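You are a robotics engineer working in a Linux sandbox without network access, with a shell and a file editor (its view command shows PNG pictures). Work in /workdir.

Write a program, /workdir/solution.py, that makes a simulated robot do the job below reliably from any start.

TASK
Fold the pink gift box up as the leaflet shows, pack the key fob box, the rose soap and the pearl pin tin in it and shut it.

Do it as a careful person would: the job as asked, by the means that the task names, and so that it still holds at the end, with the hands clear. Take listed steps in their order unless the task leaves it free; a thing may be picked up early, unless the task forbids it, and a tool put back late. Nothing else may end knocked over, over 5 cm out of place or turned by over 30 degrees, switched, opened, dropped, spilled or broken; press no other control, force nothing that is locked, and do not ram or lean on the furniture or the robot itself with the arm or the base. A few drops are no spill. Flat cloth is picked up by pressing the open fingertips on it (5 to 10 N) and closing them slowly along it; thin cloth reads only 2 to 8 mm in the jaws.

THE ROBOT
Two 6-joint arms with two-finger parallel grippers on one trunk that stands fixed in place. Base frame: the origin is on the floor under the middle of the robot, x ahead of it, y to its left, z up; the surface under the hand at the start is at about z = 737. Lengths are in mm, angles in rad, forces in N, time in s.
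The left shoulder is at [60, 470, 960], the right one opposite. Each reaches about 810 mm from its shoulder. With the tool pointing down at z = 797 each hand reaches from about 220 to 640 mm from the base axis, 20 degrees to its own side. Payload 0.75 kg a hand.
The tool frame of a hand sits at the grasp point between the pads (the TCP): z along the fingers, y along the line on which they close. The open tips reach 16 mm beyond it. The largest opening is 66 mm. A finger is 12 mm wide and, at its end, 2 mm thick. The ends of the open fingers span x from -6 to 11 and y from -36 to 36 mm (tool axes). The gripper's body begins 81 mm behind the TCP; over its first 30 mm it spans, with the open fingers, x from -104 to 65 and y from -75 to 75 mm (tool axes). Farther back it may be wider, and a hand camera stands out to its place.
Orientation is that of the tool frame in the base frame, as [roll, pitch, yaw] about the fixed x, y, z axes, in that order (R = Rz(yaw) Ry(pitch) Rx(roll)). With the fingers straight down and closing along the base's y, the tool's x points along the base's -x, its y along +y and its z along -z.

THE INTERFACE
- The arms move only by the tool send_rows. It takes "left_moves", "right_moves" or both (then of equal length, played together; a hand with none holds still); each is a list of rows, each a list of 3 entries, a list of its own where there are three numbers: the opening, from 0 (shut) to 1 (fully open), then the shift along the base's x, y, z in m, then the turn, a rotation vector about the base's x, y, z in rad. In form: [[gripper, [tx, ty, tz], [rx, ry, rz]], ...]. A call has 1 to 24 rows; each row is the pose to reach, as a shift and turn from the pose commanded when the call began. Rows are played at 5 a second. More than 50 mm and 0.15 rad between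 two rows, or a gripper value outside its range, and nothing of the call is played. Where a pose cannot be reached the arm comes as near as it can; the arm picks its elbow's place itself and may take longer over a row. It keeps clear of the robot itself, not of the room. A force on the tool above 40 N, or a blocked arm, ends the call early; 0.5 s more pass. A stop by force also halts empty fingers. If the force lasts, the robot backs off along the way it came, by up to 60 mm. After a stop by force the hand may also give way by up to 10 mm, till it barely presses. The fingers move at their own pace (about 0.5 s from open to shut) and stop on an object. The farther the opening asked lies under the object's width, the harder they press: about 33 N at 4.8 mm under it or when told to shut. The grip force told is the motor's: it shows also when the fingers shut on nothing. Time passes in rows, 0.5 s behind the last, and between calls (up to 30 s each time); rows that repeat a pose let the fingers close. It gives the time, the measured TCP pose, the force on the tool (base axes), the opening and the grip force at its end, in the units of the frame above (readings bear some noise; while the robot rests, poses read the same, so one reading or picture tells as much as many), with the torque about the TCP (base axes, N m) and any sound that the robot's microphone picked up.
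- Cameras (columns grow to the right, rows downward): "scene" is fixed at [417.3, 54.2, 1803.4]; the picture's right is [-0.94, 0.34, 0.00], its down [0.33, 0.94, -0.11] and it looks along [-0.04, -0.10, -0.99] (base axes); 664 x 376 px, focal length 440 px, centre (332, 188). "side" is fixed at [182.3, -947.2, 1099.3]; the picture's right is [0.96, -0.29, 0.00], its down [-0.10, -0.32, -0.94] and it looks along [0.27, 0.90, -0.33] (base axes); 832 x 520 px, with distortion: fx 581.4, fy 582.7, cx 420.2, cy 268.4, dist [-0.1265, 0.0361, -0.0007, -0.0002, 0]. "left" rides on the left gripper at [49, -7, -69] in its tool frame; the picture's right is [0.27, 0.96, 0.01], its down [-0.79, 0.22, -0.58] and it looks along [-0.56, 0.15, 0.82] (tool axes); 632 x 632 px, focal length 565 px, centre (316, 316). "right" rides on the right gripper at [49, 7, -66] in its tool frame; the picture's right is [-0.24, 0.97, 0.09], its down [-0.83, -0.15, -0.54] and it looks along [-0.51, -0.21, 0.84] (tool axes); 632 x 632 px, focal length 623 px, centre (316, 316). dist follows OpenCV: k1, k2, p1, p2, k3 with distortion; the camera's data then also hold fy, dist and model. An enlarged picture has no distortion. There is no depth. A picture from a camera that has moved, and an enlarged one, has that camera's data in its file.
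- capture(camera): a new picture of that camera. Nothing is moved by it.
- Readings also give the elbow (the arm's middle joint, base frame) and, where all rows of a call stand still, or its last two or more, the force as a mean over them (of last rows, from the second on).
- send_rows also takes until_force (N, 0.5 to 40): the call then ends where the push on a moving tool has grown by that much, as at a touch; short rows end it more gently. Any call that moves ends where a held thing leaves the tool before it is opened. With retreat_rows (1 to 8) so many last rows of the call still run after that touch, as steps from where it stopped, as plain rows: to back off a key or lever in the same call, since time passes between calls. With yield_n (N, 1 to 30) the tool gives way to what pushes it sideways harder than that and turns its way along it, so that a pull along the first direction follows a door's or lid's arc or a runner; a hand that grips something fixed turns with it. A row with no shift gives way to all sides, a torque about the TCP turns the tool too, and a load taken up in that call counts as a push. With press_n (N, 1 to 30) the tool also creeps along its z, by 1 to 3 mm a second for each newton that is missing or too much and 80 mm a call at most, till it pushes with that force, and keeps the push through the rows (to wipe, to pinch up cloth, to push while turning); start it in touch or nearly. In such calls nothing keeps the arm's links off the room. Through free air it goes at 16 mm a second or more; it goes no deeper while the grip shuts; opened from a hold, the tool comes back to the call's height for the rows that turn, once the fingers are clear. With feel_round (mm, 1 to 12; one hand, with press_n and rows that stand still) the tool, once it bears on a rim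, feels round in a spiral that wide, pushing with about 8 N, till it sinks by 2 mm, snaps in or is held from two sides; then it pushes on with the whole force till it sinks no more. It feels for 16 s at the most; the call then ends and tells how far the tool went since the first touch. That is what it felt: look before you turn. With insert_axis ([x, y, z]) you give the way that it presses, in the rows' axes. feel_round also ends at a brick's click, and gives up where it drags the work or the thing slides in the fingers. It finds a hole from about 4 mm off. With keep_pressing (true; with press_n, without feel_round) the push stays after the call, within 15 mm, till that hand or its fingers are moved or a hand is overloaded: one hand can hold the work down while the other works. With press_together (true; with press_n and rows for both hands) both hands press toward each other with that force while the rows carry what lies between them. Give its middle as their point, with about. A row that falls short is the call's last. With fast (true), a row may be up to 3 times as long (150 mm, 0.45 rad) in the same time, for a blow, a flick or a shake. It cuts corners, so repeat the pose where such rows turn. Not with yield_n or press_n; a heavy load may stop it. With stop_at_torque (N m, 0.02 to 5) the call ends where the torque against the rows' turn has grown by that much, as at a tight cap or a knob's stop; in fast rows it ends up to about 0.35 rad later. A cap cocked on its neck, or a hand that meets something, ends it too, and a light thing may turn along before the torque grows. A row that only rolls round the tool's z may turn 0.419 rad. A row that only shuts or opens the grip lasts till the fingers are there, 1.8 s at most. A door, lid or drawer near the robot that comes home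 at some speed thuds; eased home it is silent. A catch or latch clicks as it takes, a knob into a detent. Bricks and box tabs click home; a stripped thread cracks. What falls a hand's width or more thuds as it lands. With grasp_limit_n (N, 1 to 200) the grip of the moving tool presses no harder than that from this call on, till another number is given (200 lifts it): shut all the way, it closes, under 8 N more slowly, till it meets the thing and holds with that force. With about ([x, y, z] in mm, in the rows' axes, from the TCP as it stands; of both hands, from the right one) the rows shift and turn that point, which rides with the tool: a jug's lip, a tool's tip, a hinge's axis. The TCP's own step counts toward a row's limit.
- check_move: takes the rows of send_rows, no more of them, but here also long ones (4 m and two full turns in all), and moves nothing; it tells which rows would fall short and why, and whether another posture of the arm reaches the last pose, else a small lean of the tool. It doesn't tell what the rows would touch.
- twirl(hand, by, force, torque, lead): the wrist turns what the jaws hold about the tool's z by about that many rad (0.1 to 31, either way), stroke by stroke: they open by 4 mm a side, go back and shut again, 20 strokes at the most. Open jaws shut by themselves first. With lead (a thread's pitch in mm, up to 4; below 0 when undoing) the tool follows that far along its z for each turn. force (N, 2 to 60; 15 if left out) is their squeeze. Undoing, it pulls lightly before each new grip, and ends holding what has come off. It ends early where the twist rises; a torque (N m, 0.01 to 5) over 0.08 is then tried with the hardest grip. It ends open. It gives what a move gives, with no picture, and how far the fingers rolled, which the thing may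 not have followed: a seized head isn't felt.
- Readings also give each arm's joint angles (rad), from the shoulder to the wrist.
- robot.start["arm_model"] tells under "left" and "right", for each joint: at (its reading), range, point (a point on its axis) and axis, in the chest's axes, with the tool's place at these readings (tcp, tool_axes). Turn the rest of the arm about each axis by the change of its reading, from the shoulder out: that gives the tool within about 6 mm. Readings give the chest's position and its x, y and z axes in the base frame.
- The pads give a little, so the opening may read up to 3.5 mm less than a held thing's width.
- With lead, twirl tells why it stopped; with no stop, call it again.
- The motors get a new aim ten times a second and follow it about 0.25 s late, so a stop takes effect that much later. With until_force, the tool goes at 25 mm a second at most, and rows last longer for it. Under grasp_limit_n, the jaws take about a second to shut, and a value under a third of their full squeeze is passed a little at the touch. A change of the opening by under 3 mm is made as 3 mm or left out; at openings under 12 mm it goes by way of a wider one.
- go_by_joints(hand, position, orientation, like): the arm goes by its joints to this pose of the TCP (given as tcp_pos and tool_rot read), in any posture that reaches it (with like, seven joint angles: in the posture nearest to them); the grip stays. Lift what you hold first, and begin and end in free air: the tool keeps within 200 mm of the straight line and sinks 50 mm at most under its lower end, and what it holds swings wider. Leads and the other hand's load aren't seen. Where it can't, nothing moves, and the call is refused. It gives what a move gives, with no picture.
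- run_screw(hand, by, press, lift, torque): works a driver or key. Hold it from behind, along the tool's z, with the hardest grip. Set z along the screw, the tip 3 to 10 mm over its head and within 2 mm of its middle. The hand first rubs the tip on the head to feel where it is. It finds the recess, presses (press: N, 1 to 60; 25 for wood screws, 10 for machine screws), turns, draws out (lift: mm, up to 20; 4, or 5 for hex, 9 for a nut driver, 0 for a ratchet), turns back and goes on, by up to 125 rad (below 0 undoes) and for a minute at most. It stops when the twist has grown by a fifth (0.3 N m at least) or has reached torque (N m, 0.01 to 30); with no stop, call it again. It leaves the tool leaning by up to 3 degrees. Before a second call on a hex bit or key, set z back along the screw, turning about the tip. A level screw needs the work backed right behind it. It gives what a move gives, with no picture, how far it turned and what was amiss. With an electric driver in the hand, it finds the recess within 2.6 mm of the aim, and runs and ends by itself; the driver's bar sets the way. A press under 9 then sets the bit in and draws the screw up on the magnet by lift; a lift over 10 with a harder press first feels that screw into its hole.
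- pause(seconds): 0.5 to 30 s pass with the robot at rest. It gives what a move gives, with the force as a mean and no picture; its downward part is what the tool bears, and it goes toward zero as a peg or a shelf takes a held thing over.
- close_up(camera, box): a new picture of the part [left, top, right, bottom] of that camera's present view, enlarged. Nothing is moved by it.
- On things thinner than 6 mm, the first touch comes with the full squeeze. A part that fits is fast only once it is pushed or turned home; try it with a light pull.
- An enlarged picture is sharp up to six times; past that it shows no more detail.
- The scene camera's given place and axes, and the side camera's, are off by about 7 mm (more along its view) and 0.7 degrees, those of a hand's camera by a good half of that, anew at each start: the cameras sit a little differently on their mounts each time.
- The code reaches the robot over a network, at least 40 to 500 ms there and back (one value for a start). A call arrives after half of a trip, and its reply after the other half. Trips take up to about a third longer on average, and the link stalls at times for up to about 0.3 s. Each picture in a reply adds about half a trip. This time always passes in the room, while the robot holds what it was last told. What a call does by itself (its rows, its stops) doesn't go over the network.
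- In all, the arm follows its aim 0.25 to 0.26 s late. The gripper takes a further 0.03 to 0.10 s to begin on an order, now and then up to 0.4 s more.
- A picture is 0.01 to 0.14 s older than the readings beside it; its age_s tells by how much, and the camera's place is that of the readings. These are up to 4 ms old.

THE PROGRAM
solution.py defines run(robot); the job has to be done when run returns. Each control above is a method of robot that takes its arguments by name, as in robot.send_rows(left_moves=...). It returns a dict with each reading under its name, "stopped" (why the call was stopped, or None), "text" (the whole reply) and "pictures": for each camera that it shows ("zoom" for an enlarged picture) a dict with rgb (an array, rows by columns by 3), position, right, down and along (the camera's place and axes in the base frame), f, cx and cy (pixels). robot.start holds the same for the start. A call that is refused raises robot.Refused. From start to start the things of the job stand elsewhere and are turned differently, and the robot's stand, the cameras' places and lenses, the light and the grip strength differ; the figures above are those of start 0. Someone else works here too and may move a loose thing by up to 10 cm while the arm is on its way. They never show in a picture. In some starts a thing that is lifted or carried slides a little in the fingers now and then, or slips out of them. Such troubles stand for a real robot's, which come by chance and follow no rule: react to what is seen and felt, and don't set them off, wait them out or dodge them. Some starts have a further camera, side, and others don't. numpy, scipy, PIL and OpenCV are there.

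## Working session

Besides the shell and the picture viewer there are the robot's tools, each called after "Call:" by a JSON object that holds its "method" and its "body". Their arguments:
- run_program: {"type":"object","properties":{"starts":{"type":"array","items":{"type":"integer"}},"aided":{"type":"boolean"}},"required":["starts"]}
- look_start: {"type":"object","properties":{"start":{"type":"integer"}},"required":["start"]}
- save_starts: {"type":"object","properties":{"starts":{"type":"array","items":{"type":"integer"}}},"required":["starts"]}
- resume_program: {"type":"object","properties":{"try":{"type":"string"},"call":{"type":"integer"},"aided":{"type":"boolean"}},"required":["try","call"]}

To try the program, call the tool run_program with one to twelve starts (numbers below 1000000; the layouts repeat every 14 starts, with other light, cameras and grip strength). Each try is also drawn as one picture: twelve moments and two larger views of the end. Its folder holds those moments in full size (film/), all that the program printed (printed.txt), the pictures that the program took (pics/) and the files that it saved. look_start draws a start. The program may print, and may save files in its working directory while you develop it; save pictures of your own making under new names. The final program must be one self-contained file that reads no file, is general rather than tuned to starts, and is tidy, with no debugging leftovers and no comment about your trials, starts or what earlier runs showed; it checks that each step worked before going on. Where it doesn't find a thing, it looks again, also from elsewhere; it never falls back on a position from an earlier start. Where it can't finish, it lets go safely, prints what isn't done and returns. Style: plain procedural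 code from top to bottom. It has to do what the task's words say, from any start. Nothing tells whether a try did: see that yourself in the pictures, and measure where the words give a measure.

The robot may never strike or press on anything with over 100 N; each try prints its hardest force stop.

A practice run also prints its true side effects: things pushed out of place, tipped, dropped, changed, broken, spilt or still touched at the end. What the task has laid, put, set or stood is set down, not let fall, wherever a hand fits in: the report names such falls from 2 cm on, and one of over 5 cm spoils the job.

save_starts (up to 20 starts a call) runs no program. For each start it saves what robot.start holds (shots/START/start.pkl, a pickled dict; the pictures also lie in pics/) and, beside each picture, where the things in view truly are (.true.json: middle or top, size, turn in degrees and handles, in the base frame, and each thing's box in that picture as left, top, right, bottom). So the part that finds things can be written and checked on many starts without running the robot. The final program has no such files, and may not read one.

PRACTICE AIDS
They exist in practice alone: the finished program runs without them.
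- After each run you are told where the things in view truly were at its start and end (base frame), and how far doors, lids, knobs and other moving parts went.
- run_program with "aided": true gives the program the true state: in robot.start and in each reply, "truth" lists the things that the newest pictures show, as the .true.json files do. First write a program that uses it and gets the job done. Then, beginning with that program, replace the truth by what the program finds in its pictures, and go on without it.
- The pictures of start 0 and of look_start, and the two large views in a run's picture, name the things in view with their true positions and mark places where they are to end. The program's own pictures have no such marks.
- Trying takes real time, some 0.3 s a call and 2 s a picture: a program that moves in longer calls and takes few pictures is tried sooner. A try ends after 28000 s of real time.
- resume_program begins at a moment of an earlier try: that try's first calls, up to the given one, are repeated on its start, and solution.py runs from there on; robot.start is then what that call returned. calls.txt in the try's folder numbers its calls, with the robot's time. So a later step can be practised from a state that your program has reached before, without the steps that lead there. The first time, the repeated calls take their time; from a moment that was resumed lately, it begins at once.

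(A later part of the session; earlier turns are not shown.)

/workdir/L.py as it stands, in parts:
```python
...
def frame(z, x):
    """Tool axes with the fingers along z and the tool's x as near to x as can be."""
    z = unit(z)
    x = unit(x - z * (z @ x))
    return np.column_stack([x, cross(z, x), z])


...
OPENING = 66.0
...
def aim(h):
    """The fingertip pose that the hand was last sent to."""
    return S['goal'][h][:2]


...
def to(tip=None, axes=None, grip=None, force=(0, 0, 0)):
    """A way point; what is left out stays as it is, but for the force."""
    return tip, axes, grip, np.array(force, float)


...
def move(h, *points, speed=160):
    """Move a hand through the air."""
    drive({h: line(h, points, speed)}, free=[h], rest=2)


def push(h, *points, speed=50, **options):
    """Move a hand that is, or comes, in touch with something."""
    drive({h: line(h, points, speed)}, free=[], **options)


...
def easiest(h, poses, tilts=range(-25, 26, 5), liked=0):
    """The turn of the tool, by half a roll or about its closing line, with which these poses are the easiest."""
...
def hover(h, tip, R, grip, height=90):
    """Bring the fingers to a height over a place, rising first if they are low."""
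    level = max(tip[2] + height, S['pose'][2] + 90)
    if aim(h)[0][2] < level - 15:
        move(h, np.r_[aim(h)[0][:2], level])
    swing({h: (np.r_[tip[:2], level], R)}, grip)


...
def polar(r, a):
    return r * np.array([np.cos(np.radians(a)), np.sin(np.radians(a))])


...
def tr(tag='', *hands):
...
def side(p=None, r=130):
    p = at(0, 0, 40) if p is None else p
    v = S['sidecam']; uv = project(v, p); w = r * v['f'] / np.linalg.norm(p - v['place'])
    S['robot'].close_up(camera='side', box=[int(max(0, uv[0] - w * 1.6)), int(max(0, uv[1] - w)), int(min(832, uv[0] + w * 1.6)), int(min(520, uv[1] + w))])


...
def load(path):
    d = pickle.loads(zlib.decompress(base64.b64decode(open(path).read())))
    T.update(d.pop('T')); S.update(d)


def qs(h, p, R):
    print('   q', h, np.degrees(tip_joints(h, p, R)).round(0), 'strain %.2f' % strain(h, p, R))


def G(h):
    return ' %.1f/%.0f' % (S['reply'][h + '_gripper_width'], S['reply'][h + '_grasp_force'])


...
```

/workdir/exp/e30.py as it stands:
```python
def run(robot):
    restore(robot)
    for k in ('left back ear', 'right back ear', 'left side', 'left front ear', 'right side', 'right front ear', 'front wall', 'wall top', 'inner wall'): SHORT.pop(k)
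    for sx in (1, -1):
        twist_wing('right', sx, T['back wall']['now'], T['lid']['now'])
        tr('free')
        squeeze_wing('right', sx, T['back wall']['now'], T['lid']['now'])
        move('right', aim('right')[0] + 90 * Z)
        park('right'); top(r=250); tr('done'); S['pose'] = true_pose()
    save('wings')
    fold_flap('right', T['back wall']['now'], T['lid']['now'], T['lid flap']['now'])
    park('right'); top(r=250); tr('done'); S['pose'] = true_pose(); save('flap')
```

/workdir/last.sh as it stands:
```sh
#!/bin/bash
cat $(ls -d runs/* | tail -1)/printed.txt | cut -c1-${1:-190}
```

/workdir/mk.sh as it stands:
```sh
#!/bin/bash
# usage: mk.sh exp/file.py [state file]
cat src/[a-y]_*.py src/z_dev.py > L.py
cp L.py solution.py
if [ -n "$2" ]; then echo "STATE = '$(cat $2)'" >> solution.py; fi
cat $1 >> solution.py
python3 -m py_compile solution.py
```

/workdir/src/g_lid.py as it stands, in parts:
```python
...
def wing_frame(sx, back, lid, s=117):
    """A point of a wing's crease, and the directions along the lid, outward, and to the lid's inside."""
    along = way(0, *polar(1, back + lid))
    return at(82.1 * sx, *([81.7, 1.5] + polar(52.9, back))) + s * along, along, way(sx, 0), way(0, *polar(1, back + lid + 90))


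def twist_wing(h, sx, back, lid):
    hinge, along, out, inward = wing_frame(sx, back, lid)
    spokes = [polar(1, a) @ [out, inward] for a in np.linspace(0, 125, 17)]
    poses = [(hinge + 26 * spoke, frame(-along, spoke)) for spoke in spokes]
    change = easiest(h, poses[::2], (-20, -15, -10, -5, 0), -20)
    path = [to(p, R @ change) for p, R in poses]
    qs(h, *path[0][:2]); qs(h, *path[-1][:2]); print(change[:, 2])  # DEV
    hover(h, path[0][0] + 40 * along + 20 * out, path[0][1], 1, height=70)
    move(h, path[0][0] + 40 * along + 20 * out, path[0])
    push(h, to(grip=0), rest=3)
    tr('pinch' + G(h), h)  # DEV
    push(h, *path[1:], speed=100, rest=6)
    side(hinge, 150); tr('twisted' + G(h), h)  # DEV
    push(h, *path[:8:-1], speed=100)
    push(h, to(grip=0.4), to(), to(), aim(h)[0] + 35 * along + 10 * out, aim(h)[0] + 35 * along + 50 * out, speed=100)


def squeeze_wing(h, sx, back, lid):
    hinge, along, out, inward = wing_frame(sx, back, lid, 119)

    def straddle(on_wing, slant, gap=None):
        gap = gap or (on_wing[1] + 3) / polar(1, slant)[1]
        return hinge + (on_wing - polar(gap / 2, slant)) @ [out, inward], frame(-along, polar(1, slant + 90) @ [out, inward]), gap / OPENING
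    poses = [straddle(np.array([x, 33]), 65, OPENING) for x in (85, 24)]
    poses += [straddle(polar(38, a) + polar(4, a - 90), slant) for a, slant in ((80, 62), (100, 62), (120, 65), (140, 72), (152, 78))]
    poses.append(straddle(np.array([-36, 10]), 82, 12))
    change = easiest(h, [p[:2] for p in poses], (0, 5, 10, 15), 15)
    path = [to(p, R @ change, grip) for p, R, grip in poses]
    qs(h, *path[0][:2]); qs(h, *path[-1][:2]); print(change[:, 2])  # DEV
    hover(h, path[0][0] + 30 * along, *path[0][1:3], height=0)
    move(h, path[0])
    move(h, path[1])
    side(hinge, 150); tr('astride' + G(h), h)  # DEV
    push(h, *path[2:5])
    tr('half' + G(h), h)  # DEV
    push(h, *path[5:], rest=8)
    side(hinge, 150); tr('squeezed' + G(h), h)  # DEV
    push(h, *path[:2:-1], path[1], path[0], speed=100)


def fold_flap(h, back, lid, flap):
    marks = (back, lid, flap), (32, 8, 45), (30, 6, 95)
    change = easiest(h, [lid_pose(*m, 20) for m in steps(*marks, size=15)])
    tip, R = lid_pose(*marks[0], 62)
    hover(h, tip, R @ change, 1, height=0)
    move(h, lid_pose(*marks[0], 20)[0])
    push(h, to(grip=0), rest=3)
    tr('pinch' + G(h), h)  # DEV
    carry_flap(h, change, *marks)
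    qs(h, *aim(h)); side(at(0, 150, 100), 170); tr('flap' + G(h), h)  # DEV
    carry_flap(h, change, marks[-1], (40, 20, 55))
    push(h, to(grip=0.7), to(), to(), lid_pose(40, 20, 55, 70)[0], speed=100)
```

```bash
cd /workdir && ./last.sh | head -20
```

```text
   q right [  54.   -4.  131.   12.   35. -133.] strain 0.20
   q right [ 48.   7. 113.  15.  51. -15.] strain 0.00
[-0.1  0.   1. ]
[290] pinch 1.8/33 bw~41.7 lid=29.6 flap=-1.3 box[0. 1.] 0 t0 | r [106.7 159.3 147.7] e[-1.4  0.   0.4] F[1. 1. 1.]
[293] twisted 2.0/33 bw=37.8 lid=35.2 Rw=121.3 flap=-26.7 box[0. 1.] -1 t0 | r [ 71.4 138.3 152.3] e[ 4.3 -0.8 -1.9] F[5. 5. 3.]
[295] free bw~37.8 lid=29.3 Rw=66.5 flap=-11.5 box[0. 1.] 0 t0
   q right [ 55.  -8. 137.  23.  35.  13.] strain 0.23
   q right [ 39.   5. 121.  26.  42.  15.] strain 0.00
[0. 0. 1.]
[299] astride 66.0/0 bw~37.8 lid=29.6 Rw=68.5 flap=-11.5 box[0. 1.] 0 t0 | r [ 92.  165.7 144.2] e[-0.2 -1.3 -0.6] F[ 2. -0.  1.]
[300] half 42.2/1 bw=40.9 lid=31.2 Rw=115.3 flap=-7.8 box[-3.  1.] 1 t0 | r [ 63.7 151.6 148.8] e[ 5.9 -3.5 -0.9] F[6. 2. 1.]
   [301] stopped in row 5 (right hand): the held thing left the tool; the commanded pose is now the measured one
[303] squeezed 11.0/4 bw=38.9 lid=30.2 Rw=161.9 flap=-7.8 box[-7.  1.] 3 t0 | r [ 46.8 164.8 143.6] e[ 1.5 -1.3 -1.5] F[3. 1. 2.]
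[307] done bw=40.4 lid=29.3 Rw=91.5 flap~-8.1 box[-6.  1.] 2 t0
   q right [27. 36. 71. 23. 75. 18.] strain 0.09
   q right [ 38.  22.  91.   7.  55. -90.] strain 0.00
[-0.2  0.   1. ]
[310] pinch 1.8/33 bw~40.4 lid=29.3 Rw~91.5 flap=-8.1 box[0. 0.] 0 t0 | r [-107.1  163.6  143.6] e[ 1.   1.  -1.9] F[-4. -2. -0.]
[313] twisted 2.0/33 bw~40.4 lid=27.3 Lw=122.8 Rw=91.5 flap=-8.2 box[ 1. -0.] 0 t0 | r [-67.5 143.  153. ] e[-0.4  0.4  0.1] F[-6. -5. -2.]
[315] free bw~40.4 lid=25.8 Lw=67.2 Rw~91.5 flap=-8.3 box[ 1. -0.] 0 t0
```

```bash
cd /workdir && python3 - <<'E'
s=open('/workdir/src/g_lid.py').read()
i=s.index('def squeeze_wing'); j=s.index('def fold_flap')
s=s[:i]+'''def squeeze_wing(h, sx, back, lid):
    def straddle(behind, on_wing, forward):
        hinge, along, out, inward = wing_frame(sx, back + forward, lid + forward, 119)
        tip = hinge + np.add(behind, on_wing) / 2 @ [out, inward]
        _, along, out, inward = wing_frame(sx, back + 5, lid + 5)
        across = np.subtract(on_wing, behind)
        return tip, frame(-along, across[0] * inward - across[1] * out), min(1, np.linalg.norm(across) / OPENING)
    poses = [straddle((x, -30), (x, 36), 0) for x in (65, 30)]
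    for angle, r in ((68, 39), (85, 37), (100, 35), (115, 34), (135, 34), (150, 34), (167, 34)):
        poses.append(straddle((-r, -1.5), polar(r, angle) + polar(1.5, angle - 90), 5))
    change = easiest(h, [p[:2] for p in poses], (0, 5, 10, 15), 15)
    path = [to(p, R @ change, grip) for p, R, grip in poses]
    qs(h, *path[0][:2]); qs(h, *path[2][:2]); print(change[:, 2])  # DEV
    hover(h, path[0][0] + 30 * Z, *path[0][1:3], height=0)
    move(h, path[0])
    move(h, *path[1:3])
    side(path[2][0], 150); tr('astride' + G(h), h)  # DEV
    push(h, *path[3:6])
    tr('half' + G(h), h)  # DEV
    push(h, *path[6:], rest=8)
    side(path[2][0], 150); tr('squeezed' + G(h), h)  # DEV
    push(h, *path[::-1], speed=100)


'''+s[j:]
open('/workdir/src/g_lid.py','w').write(s)
E
./mk.sh exp/e30.py runs/059_start4/lidup.state
```

```text
(no output)
```

Call:
{"method": "resume_program", "body": {"try": "059_start4", "call": 285, "aided": true}}

```text
start 4: the program ran to its end; ended at 816 s after 54 calls; force stops 0; side effects: order box front is still touched; order box inner is still touched; picture: runs/061_start4/film.png
truly, at the start (base frame, mm): pink gift box middle [395.0, -13.0, 735.0], turned -179.0 degrees; key fob box middle [404.0, 385.0, 743.0], turned 174.0 degrees; pink gift box inside top [395.0, -15.0, 737.0], turned -179.0 degrees; rose soap middle [523.0, 276.0, 743.0], turned -164.0 degrees; pearl pin tin middle [251.0, 241.0, 743.0], turned 58.0 degrees; pink gift box right side middle [282.0, -16.0, 735.0], turned to -0.0 degrees (shut 90.0, open 0.0); pink gift box front wall middle [393.0, 95.0, 735.0], turned to -0.0 degrees (shut 90.0, open 0.0); pink gift box right front ear middle [280.0, 92.0, 735.0], turned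 to -0.0 degrees (shut 90.0, open 0.0); pink gift box wall top middle [392.0, 125.0, 735.0], turned to -0.0 degrees (shut 90.0, open 0.0); pink gift box back wall middle [397.0, -121.0, 735.0], turned to -0.0 degrees (shut 90.0, open 0.0); pink gift box inner wall middle [391.0, 154.0, 735.0], turned to -0.0 degrees (shut 90.0, open 0.0); pink gift box right back ear middle [284.0, -123.0, 735.0], turned to 0.0 degrees (shut 90.0, open 0.0); pink gift box left side middle [508.0, -11.0, 735.0], turned to -0.0 degrees (shut 90.0, open 0.0); pink gift box left front ear middle [506.0, 97.0, 735.0], turned to -0.0 degrees (shut 90.0, open 0.0); pink gift box left back ear middle [510.0, -118.0, 735.0], turned to 0.0 degrees (shut 90.0, open 0.0); pink gift box lid middle [399.0, -224.0, 735.0], turned to 0.0 degrees (shut 90.0, open 0.0)
truly, at the end (base frame, mm): pink gift box middle [349.0, -21.0, 735.0], turned 179.0 degrees; key fob box middle [404.0, 385.0, 743.0], turned 174.0 degrees; pink gift box inside top [349.0, -22.0, 737.0], turned 179.0 degrees; rose soap middle [523.0, 276.0, 743.0], turned -164.0 degrees; pearl pin tin middle [251.0, 241.0, 743.0], turned 58.0 degrees; pink gift box inner wall middle [350.0, 55.0, 763.0], turned to 101.1 degrees (shut 90.0, open 0.0); pink gift box front wall middle [350.0, 61.0, 762.0], turned to 89.7 degrees (shut 90.0, open 0.0); pink gift box wall top middle [350.0, 58.0, 789.0], turned to 79.4 degrees (shut 90.0, open 0.0); pink gift box right side middle [262.0, -19.0, 762.0], turned to 89.6 degrees (shut 90.0, open 0.0); pink gift box left side middle [436.0, -22.0, 762.0], turned to 89.3 degrees (shut 90.0, open 0.0); pink gift box right back ear middle [290.0, -100.0, 762.0], turned to 85.5 degrees (shut 90.0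, open 0.0); pink gift box left back ear middle [405.0, -102.0, 762.0], turned to 85.1 degrees (shut 90.0, open 0.0); pink gift box back wall middle [347.0, -124.0, 751.0], turned to 36.8 degrees (shut 90.0, open 0.0); pink gift box lid middle [346.0, -183.0, 833.0], turned to 23.5 degrees (shut 90.0, open 0.0); pink gift box right lid wing middle [262.0, -165.0, 846.0], turned to 84.1 degrees (shut 90.0, open 0.0); pink gift box left lid wing middle [434.0, -169.0, 846.0], turned to 72.0 degrees (shut 90.0, open 0.0)
truly, parts that move: pink gift box right side turns from 90 (shut) to 0 (open) degrees: -0 at the start, -0 to 89.7 on the way, 89.6 at the end; pink gift box front wall turns from 90 (shut) to 0 (open) degrees: -0 at the start, -0 to 90 on the way, 89.7 at the end; pink gift box right front ear turns from 90 (shut) to 0 (open) degrees: -0 at the start, -0 to 89.6 on the way, 89.6 at the end; pink gift box wall top turns from 90 (shut) to 0 (open) degrees: -0 at the start, -0 to 79.9 on the way, 79.4 at the end; pink gift box back wall turns from 90 (shut) to 0 (open) degrees: -0 at the start, -0 to 51.9 on the way, 36.8 at the end; pink gift box inner wall turns from 90 (shut) to 0 (open) degrees: -0 at the start, -0 to 101.1 on the way, 101.1 at the end; pink gift box right back ear turns from 90 (shut) to 0 (open) degrees: 0 at the start, 0 to 87.1 on the way, 85.5 at the end; pink gift box left side turns from 90 (shut) to 0 (open) degrees: -0 at the start, -0 to 89.4 on the way, 89.3 at the end
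0.   1. ]
[290] pinch 1.8/33 bw=41.4 lid=29.6 flap=-1.3 box[0. 1.] 0 t0 | r [106.7 159.3 147.7] e[-1.4  0.   0.4] F[1. 1. 1.]
[293] twisted 2.0/33 bw=37.8 lid=35.2 Rw=121.3 flap=-26.7 box[0. 1.] -1 t0 | r [ 71.4 138.3 152.3] e[ 4.3 -0.8 -1.9] F[5. 5. 3.]
[295] free bw=39.9 lid=29.3 Rw=66.5 flap=-11.5 box[0. 1.] 0 t0
   q right [ 66.  -6. 131.  -7.  40.  73.] strain 0.00
   q right [ 52.   3. 119.  11.  40. -10.] strain 0.02
[0.2 0.  1. ]
[300] astride 65.8/0 bw=47.2 lid=37.1 Rw=66.5 flap=-10.8 box[-7.  1.] 4 t0 | r [ 69.1 126.3 157.7] e[-1.5  1.5 -1.2] F[3. 2. 0.]
[301] half 39.0/0 bw=48.4 lid=35.9 Rw=92.8 flap=-9.3 box[-7.  1.] 4 t0 | r [ 62.8 124.6 158.5] e[ 4.2 -2.2 -0.1] F[ 5.  4. -0.]
[303] squeezed 11.2/4 bw=46.3 lid=37.3 Rw=150.1 flap=-9.3 box[-8.  1.] 4 t0 | r [ 55.4 133.4 155.5] e[ 6.7 -4.4 -0.9] F[6. 2. 2.]
[308] done bw=42.7 lid=29.9 Rw=84.2 flap=-8.8 box[-8.  1.] 4 t0
   q right [29. 36. 70. 18. 72. 20.] strain 0.12
   q right [ 37.  25.  85.  11.  60. -95.] strain 0.00
[-0.1  0.   1. ]
[311] pinch 1.8/33 bw=42.6 lid=29.4 Rw=84.2 flap=-8.8 box[0. 0.] 0 t0 | r [-107.3  156.1  146.5] e[ 0.8  0.5 -2.5] F[-4. -1. -0.]
[314] twisted 2.0/33 bw=44.0 lid=27.8 Lw=122.5 Rw=84.2 flap=-20.5 box[0. 0.] 0 t0 | r [-68.  135.4 154.9] e[-0.8  0.2 -0.5] F[-7. -5. -2.]
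[316] free bw=41.7 lid=26.0 Lw=67.1 Rw=84.2 flap=-11.5 box[0. 0.] 0 t0
   q right [29. 40. 61. 11. 74. 24.] strain 0.36
   q right [37. 28. 79. 11. 66. 86.] strain 0.00
[0. 0. 1.]
[320] astride 65.8/0 bw=50.2 lid=35.7 Lw=67.1 Rw~84.2 flap=-10.8 box[11.  2.] -6 t0 | r [-70.1 126.8 158.2] e[ 0.5  0.1 -1.7] F[-7. -4. -1.]
[321] half 39.0/0 bw=50.0 lid=33.4 Lw=82.1 Rw~84.2 flap=-9.8 box[11.  2.] -6 t0 | r [-60.4 129.4 159.5] e[-1.8  0.7  0.1] F[-9. -5. -1.]
   [322] stopped in row 7 (right hand): the held thing left the tool; the commanded pose is now the measured one
[324] squeezed 12.0/5 bw~51.9 lid=26.9 Lw=115.1 Rw~84.2 flap=-8.9 box[13.  2.] -8 t0 | r [-54.9 145.3 159.7] e[-6.2  5.7  2.6] F[-5. -0. -2.]
[329] done bw=42.5 lid=29.9 Lw=72.1 Rw=84.1 flap~-8.9 box[12.  2.] -7 t0
SAVED wings call 329
[332] pinch 1.8/33 bw~42.5 lid=29.9 Lw=72.1 Rw=84.1 flap=-8.7 box[0. 0.] 0 t0 | r [  0.7 176.5 198.8] e[ 0.7  0.7 -1.8] F[1. 2. 2.]
   q right [ 51.  30.  92. -24.  92.  62.] strain 0.00
[335] flap 2.0/33 bw~42.5 lid=18.0 Lw=72.0 Rw=84.1 flap=89.3 box[2. 2.] 1 t0 | r [  1.5 236.2 135.6] e[ 1.5 -1.7  2.9] F[3. 1. 0.]
[339] done bw=36.8 lid=23.5 Lw=72.0 Rw=84.1 flap~49.1 box[-0.  1.] 1 t0
SAVED flap call 339
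```

```bash
cd /workdir && python3 - <<'E'
s=open('/workdir/src/g_lid.py').read()
i=s.index('def twist_wing'); j=s.index('def fold_flap')
s=s[:i]+'''def twist_wing(h, sx, back, lid):
    hinge, along, out, inward = wing_frame(sx, back, lid, 123)
    spokes = [polar(1, a) @ [out, inward] for a in np.linspace(0, 160, 21)]
    poses = [(hinge + 33 * spoke, frame(-along, spoke)) for spoke in spokes]
    change = easiest(h, poses[::2], (-20, -15, -10), -20)
    path = [to(p, R @ change) for p, R in poses]
    qs(h, *path[0][:2]); qs(h, *path[-1][:2]); print(change[:, 2])  # DEV
    hover(h, path[0][0] + 35 * along, path[0][1], 1, height=40)
    move(h, path[0][0] + 35 * along)
    move(h, path[0])
    push(h, to(grip=0), rest=3)
    tr('pinch' + G(h), h)  # DEV
    push(h, *path[1:], speed=100, rest=10)
    side(hinge, 150); tr('twisted' + G(h), h)  # DEV
    push(h, *path[:10:-1], speed=100)
    push(h, to(grip=0.4), to(), to(), aim(h)[0] + 30 * along + 5 * out, aim(h)[0] + 30 * along + 50 * out, speed=100)


def squeeze_wing(h, sx, back, lid):
    def straddle(angle, r, forward, away=0):
        hinge, along, out, inward = wing_frame(sx, back + forward, lid + forward, 119)
        behind, on_wing = np.array([-r, -1.5]), polar(r, angle) + polar(1.5, angle - 90)
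        tip = hinge + ((behind + on_wing) / 2 - polar(away, 112)) @ [out, inward]
        _, along, out, inward = wing_frame(sx, back + 4, lid + 4)
        across = on_wing - behind
        return tip, frame(-along, across[0] * inward - across[1] * out), min(1, np.linalg.norm(across) / OPENING)
    poses = [straddle(74, 41, 0, away) for away in (70, 20)]
    poses += [straddle(angle, r, 4) for angle, r in ((74, 41), (85, 38), (100, 36), (115, 35), (135, 35), (150, 35), (167, 35))]
    change = easiest(h, [p[:2] for p in poses], (0, 5, 10, 15), 15)
    path = [to(p, R @ change, grip) for p, R, grip in poses]
    qs(h, *path[0][:2]); qs(h, *path[2][:2]); print(change[:, 2])  # DEV
    _, along, out, inward = wing_frame(sx, back, lid)
    move(h, aim(h)[0] - 80 * inward, to(path[0][0] + 20 * Z, *path[0][1:3]))
    move(h, *path[:3])
    side(path[2][0], 150); tr('astride' + G(h), h)  # DEV
    push(h, *path[3:6])
    tr('half' + G(h), h)  # DEV
    push(h, *path[6:], rest=8)
    side(path[2][0], 150); tr('squeezed' + G(h), h)  # DEV
    push(h, *path[::-1], speed=100)


'''+s[j:]
open('/workdir/src/g_lid.py','w').write(s)
E
./mk.sh exp/e30.py runs/059_start4/lidup.state
```

```text
(no output)
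```

Call:
{"method": "resume_program", "body": {"try": "059_start4", "call": 285, "aided": true}}

```text
start 4: the program ran to its end; ended at 817 s after 56 calls; force stops 0; side effects: order box front is still touched; order box inner is still touched; picture: runs/062_start4/film.png
truly, at the start (base frame, mm): pink gift box middle [395.0, -13.0, 735.0], turned -179.0 degrees; key fob box middle [404.0, 385.0, 743.0], turned 174.0 degrees; pink gift box inside top [395.0, -15.0, 737.0], turned -179.0 degrees; rose soap middle [523.0, 276.0, 743.0], turned -164.0 degrees; pearl pin tin middle [251.0, 241.0, 743.0], turned 58.0 degrees; pink gift box right side middle [282.0, -16.0, 735.0], turned to -0.0 degrees (shut 90.0, open 0.0); pink gift box front wall middle [393.0, 95.0, 735.0], turned to -0.0 degrees (shut 90.0, open 0.0); pink gift box right front ear middle [280.0, 92.0, 735.0], turned to -0.0 degrees (shut 90.0, open 0.0); pink gift box wall top middle [392.0, 125.0, 735.0], turned to -0.0 degrees (shut 90.0, open 0.0); pink gift box back wall middle [397.0, -121.0, 735.0], turned to -0.0 degrees (shut 90.0, open 0.0); pink gift box inner wall middle [391.0, 154.0, 735.0], turned to -0.0 degrees (shut 90.0, open 0.0); pink gift box right back ear middle [284.0, -123.0, 735.0], turned to 0.0 degrees (shut 90.0, open 0.0); pink gift box left side middle [508.0, -11.0, 735.0], turned to -0.0 degrees (shut 90.0, open 0.0); pink gift box left front ear middle [506.0, 97.0, 735.0], turned to -0.0 degrees (shut 90.0, open 0.0); pink gift box left back ear middle [510.0, -118.0, 735.0], turned to 0.0 degrees (shut 90.0, open 0.0); pink gift box lid middle [399.0, -224.0, 735.0], turned to 0.0 degrees (shut 90.0, open 0.0)
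truly, at the end (base frame, mm): pink gift box middle [346.0, -22.0, 735.0], turned 178.0 degrees; key fob box middle [404.0, 385.0, 743.0], turned 174.0 degrees; pink gift box inside top [346.0, -23.0, 737.0], turned 178.0 degrees; rose soap middle [523.0, 276.0, 743.0], turned -164.0 degrees; pearl pin tin middle [251.0, 241.0, 743.0], turned 58.0 degrees; pink gift box inner wall middle [348.0, 53.0, 763.0], turned to 101.2 degrees (shut 90.0, open 0.0); pink gift box front wall middle [348.0, 60.0, 762.0], turned to 89.7 degrees (shut 90.0, open 0.0); pink gift box wall top middle [348.0, 57.0, 789.0], turned to 79.2 degrees (shut 90.0, open 0.0); pink gift box right side middle [259.0, -19.0, 762.0], turned to 89.6 degrees (shut 90.0, open 0.0); pink gift box left side middle [433.0, -24.0, 762.0], turned to 89.3 degrees (shut 90.0, open 0.0); pink gift box right back ear middle [286.0, -101.0, 762.0], turned to 85.3 degrees (shut 90.0, open 0.0); pink gift box left back ear middle [401.0, -104.0, 762.0], turned to 84.9 degrees (shut 90.0, open 0.0); pink gift box back wall middle [343.0, -125.0, 750.0], turned to 35.3 degrees (shut 90.0, open 0.0); pink gift box lid middle [341.0, -185.0, 832.0], turned to 25.0 degrees (shut 90.0, open 0.0); pink gift box right lid wing middle [261.0, -166.0, 845.0], turned to 95.3 degrees (shut 90.0, open 0.0); pink gift box left lid wing middle [424.0, -171.0, 845.0], turned to 89.1 degrees (shut 90.0, open 0.0)
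truly, parts that move: pink gift box right side turns from 90 (shut) to 0 (open) degrees: -0 at the start, -0 to 89.7 on the way, 89.6 at the end; pink gift box front wall turns from 90 (shut) to 0 (open) degrees: -0 at the start, -0 to 90 on the way, 89.7 at the end; pink gift box right front ear turns from 90 (shut) to 0 (open) degrees: -0 at the start, -0 to 89.6 on the way, 89.6 at the end; pink gift box wall top turns from 90 (shut) to 0 (open) degrees: -0 at the start, -0 to 79.9 on the way, 79.2 at the end; pink gift box back wall turns from 90 (shut) to 0 (open) degrees: -0 at the start, -0 to 51.1 on the way, 35.3 at the end; pink gift box inner wall turns from 90 (shut) to 0 (open) degrees: -0 at the start, -0 to 101.2 on the way, 101.2 at the end; pink gift box right back ear turns from 90 (shut) to 0 (open) degrees: 0 at the start, 0 to 87 on the way, 85.3 at the end; pink gift box left side turns from 90 (shut) to 0 (open) degrees: -0 at the start, -0 to 89.4 on the way, 89.3 at the end
 1.  -0.6] F[2. 2. 2.]
[297] free bw=42.1 lid=29.3 Rw=86.0 flap=-7.9 box[-1.  1.] 0 t0
   q right [ 46.  -4. 132.  12.  40. -14.] strain 0.02
   q right [ 52.   7. 113.   9.  47.  -4.] strain 0.00
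[0.1 0.  1. ]
[300] astride 65.8/0 bw=51.1 lid=32.8 Rw=86.0 flap=-7.3 box[-1.  1.] 0 t0 | r [ 68.1 122.2 160.1] e[0.1 0.4 0. ] F[ 3.  4. -0.]
[301] half 39.8/1 bw=49.2 lid=33.5 Rw=117.9 flap=-4.6 box[-1.  1.] 0 t0 | r [ 62.1 122.5 158.4] e[ 4.2 -2.6 -1. ] F[4. 2. 0.]
   [302] stopped in row 7 (right hand): the held thing left the tool; the commanded pose is now the measured one
[304] squeezed 11.2/2 bw=47.8 lid=32.7 Rw=164.4 flap=-4.7 box[-4.  2.] 1 t0 | r [ 49.9 134.7 157. ] e[ 2.1 -1.7 -0.3] F[-2. -5. -3.]
[308] done bw=42.5 lid=29.8 Rw=95.3 flap~-4.6 box[-4.  1.] 1 t0
   q right [28. 36. 68. 20. 77. 22.] strain 0.17
   q right [  39.   16.  101.    7.   47. -123.] strain 0.00
[-0.2  0.   1. ]
[312] pinch 1.8/33 bw=42.1 lid=29.8 Rw~95.3 flap=-4.6 box[0. 0.] 0 t0 | r [-114.3  158.7  152.3] e[ 0.8  0.6 -2.1] F[-1. -0.  2.]
[316] twisted 3.0/33 bw=41.3 lid=26.4 Lw=151.3 Rw=95.3 flap=-17.7 box[1. 1.] 1 t0 | r [-53.8 152.1 155.8] e[-2.7  4.8 -2. ] F[-6. -4. -2.]
[318] free bw=42.4 lid=28.7 Lw=87.2 Rw~95.3 flap=-7.9 box[1. 1.] 0 t0
   q right [22. 29. 87. 26. 67. 63.] strain 0.00
   q right [32. 29. 82. 26. 68. 75.] strain 0.00
[0.3 0.  1. ]
[322] astride 66.0/0 bw~42.4 lid=31.8 Lw=87.2 Rw=95.3 flap=-7.3 box[ 2. -0.] 0 t0 | r [-67.9 121.8 160.9] e[ 0.  -0.5  0.7] F[ 5.  3. -1.]
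[323] half 40.2/0 bw~42.4 lid=31.9 Lw=100.9 Rw=95.3 flap=-7.3 box[6. 2.] -2 t0 | r [-61.9 128.5 160.4] e[-4.   3.   0.8] F[2. 3. 0.]
   [324] stopped in row 8 (right hand): the held thing left the tool; the commanded pose is now the measured one
   [325] stopped in row 2 (right hand): the held thing left the tool; the commanded pose is now the measured one
[327] squeezed 11.8/4 bw~42.4 lid=33.6 Lw=143.2 Rw~95.3 flap=-7.3 box[12.  4.] -5 t0 | r [-52.  141.4 158.3] e[-4.3  4.6  0.9] F[ 2.  2. -0.]
[331] done bw=42.7 lid=30.0 Lw=89.1 Rw=95.3 flap~-7.3 box[12.  4.] -4 t0
SAVED wings call 331
[334] pinch 1.8/33 bw~42.7 lid=31.1 Lw=89.1 Rw=95.3 flap=-7.3 box[0. 0.] 0 t0 | r [  0.6 175.8 199.9] e[ 0.6  1.5 -1.4] F[2. 2. 1.]
   q right [ 52.  30.  93. -24.  91.  63.] strain 0.00
[337] flap 2.0/33 bw~42.7 lid=19.6 Lw=89.1 Rw=95.3 flap=89.4 box[1. 2.] 0 t0 | r [  0.8 236.6 134.9] e[ 0.8 -1.2  2.2] F[ 3.  3. -1.]
[341] done bw=35.3 lid=25.0 Lw=89.1 Rw=95.3 flap~49.0 box[-1.  1.] 0 t0
SAVED flap call 341
```

```bash
cd /workdir && python3 - <<'E'
import json,glob,numpy as np
for s in range(20):
    th={}
    for f in glob.glob('shots/%d/**/*.true.json'%s,recursive=True):
        d=json.load(open(f))
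        for x in (d if isinstance(d,list) else d.get('things',d)): th[x['name']]=x
    b=th['pink gift box']
    o='%2d box(%d,%d,%d)'%(s,*b['centre'][:2],b['yaw']%360)
    for k in ('key fob box','rose soap','pearl pin tin'):
        x=th.get(k)
        if x: o+=' |%s(%d,%d) %s t%d L%d R%d'%(k[:3],*x['centre'][:2],'x'.join('%d'%v for v in x['size']),x['tilt'],np.hypot(x['centre'][0]-60,x['centre'][1]-470),np.hypot(x['centre'][0]-60,x['centre'][1]+470))
    print(o)
print([k for k in th if 'gift box' not in k])
E
```

```text
 0 box(371,-136,165) |key(333,129) 88x47x20 t0 L436 R658 |ros(409,252) 75x49x20 t0 L411 R801 |pea(434,153) 52x52x18 t0 L490 R726
 1 box(478,-113,180) |key(354,151) 89x47x19 t0 L433 R687 |ros(444,217) 70x46x19 t0 L459 R787 |pea(528,192) 51x51x20 t0 L544 R810
 2 box(387,-42,152) |key(602,343) 81x43x19 t0 L556 R977 |ros(484,272) 70x46x19 t0 L467 R854 |pea(412,308) 51x51x18 t0 L387 R853
 3 box(395,-35,170) |key(388,256) 91x48x18 t0 L391 R796 |ros(569,128) 72x47x19 t0 L613 R785 |pea(581,265) 57x57x20 t0 L559 R900
 4 box(395,-13,181) |key(404,385) 84x44x19 t0 L354 R921 |ros(523,276) 70x46x20 t0 L502 R878 |pea(251,241) 52x52x19 t0 L298 R736
 5 box(409,-80,147) |key(277,271) 83x44x19 t0 L294 R772 |ros(412,236) 69x46x19 t0 L422 R788 |pea(502,215) 51x51x20 t0 L510 R815
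 6 box(419,-78,161) |key(519,209) 92x49x18 t0 L528 R819 |ros(421,330) 68x44x19 t0 L387 R877 |pea(294,162) 53x53x19 t0 L386 R673
 7 box(326,-194,157) |key(377,89) 87x46x20 t0 L495 R642 |ros(537,-26) 72x48x20 t0 L688 R651 |pea(529,-186) 54x54x19 t0 L806 R548
 8 box(423,-93,217) |key(589,160) 84x44x19 t0 L613 R822 |ros(327,167) 69x46x21 t0 L403 R690 |pea(529,56) 58x58x18 t0 L625 R704
 9 box(404,-90,17) |key(476,358) 79x42x18 t0 L430 R926 |ros(387,352) 74x49x21 t0 L347 R884 |pea(265,401) 56x56x18 t0 L216 R894
10 box(401,-68,150) |key(507,230) 89x47x20 t0 L507 R830 |ros(295,312) 74x48x19 t0 L283 R816 |pea(400,308) 51x51x18 t0 L376 R849
11 box(351,-132,191) |key(556,201) 90x47x19 t0 L564 R834 |ros(275,159) 70x46x20 t0 L378 R664 |pea(547,-18) 50x50x19 t0 L689 R664
12 box(404,-80,191) |key(408,305) 88x46x20 t0 L385 R849 |ros(515,251) 70x46x20 t0 L504 R852 |pea(687,258) 55x55x19 t0 L661 R960
13 box(465,-59,184) |key(577,200) 80x42x20 t0 L583 R846 |ros(476,221) 66x43x19 t0 L484 R806 |pea(267,47) 55x55x20 t0 L470 R556
14 box(371,-136,165) |key(333,129) 88x47x20 t0 L436 R658 |ros(409,252) 75x49x20 t0 L411 R801 |pea(434,153) 52x52x18 t0 L490 R726
15 box(478,-113,180) |key(354,151) 89x47x19 t0 L433 R687 |ros(444,217) 70x46x19 t0 L459 R787 |pea(528,192) 51x51x20 t0 L544 R810
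16 box(387,-42,152) |key(602,343) 81x43x19 t0 L556 R977 |ros(484,272) 70x46x19 t0 L467 R854 |pea(412,308) 51x51x18 t0 L387 R853
17 box(395,-35,170) |key(388,256) 91x48x18 t0 L391 R796 |ros(569,128) 72x47x19 t0 L613 R785 |pea(581,265) 57x57x20 t0 L559 R900
18 box(395,-13,181) |key(404,385) 84x44x19 t0 L354 R921 |ros(523,276) 70x46x20 t0 L502 R878 |pea(252,241) 52x52x19 t0 L298 R736
19 box(409,-80,147) |key(277,271) 83x44x19 t0 L294 R772 |ros(412,236) 69x46x19 t0 L422 R788 |pea(502,215) 51x51x20 t0 L510 R815
['key fob box', 'rose soap', 'pearl pin tin']
```

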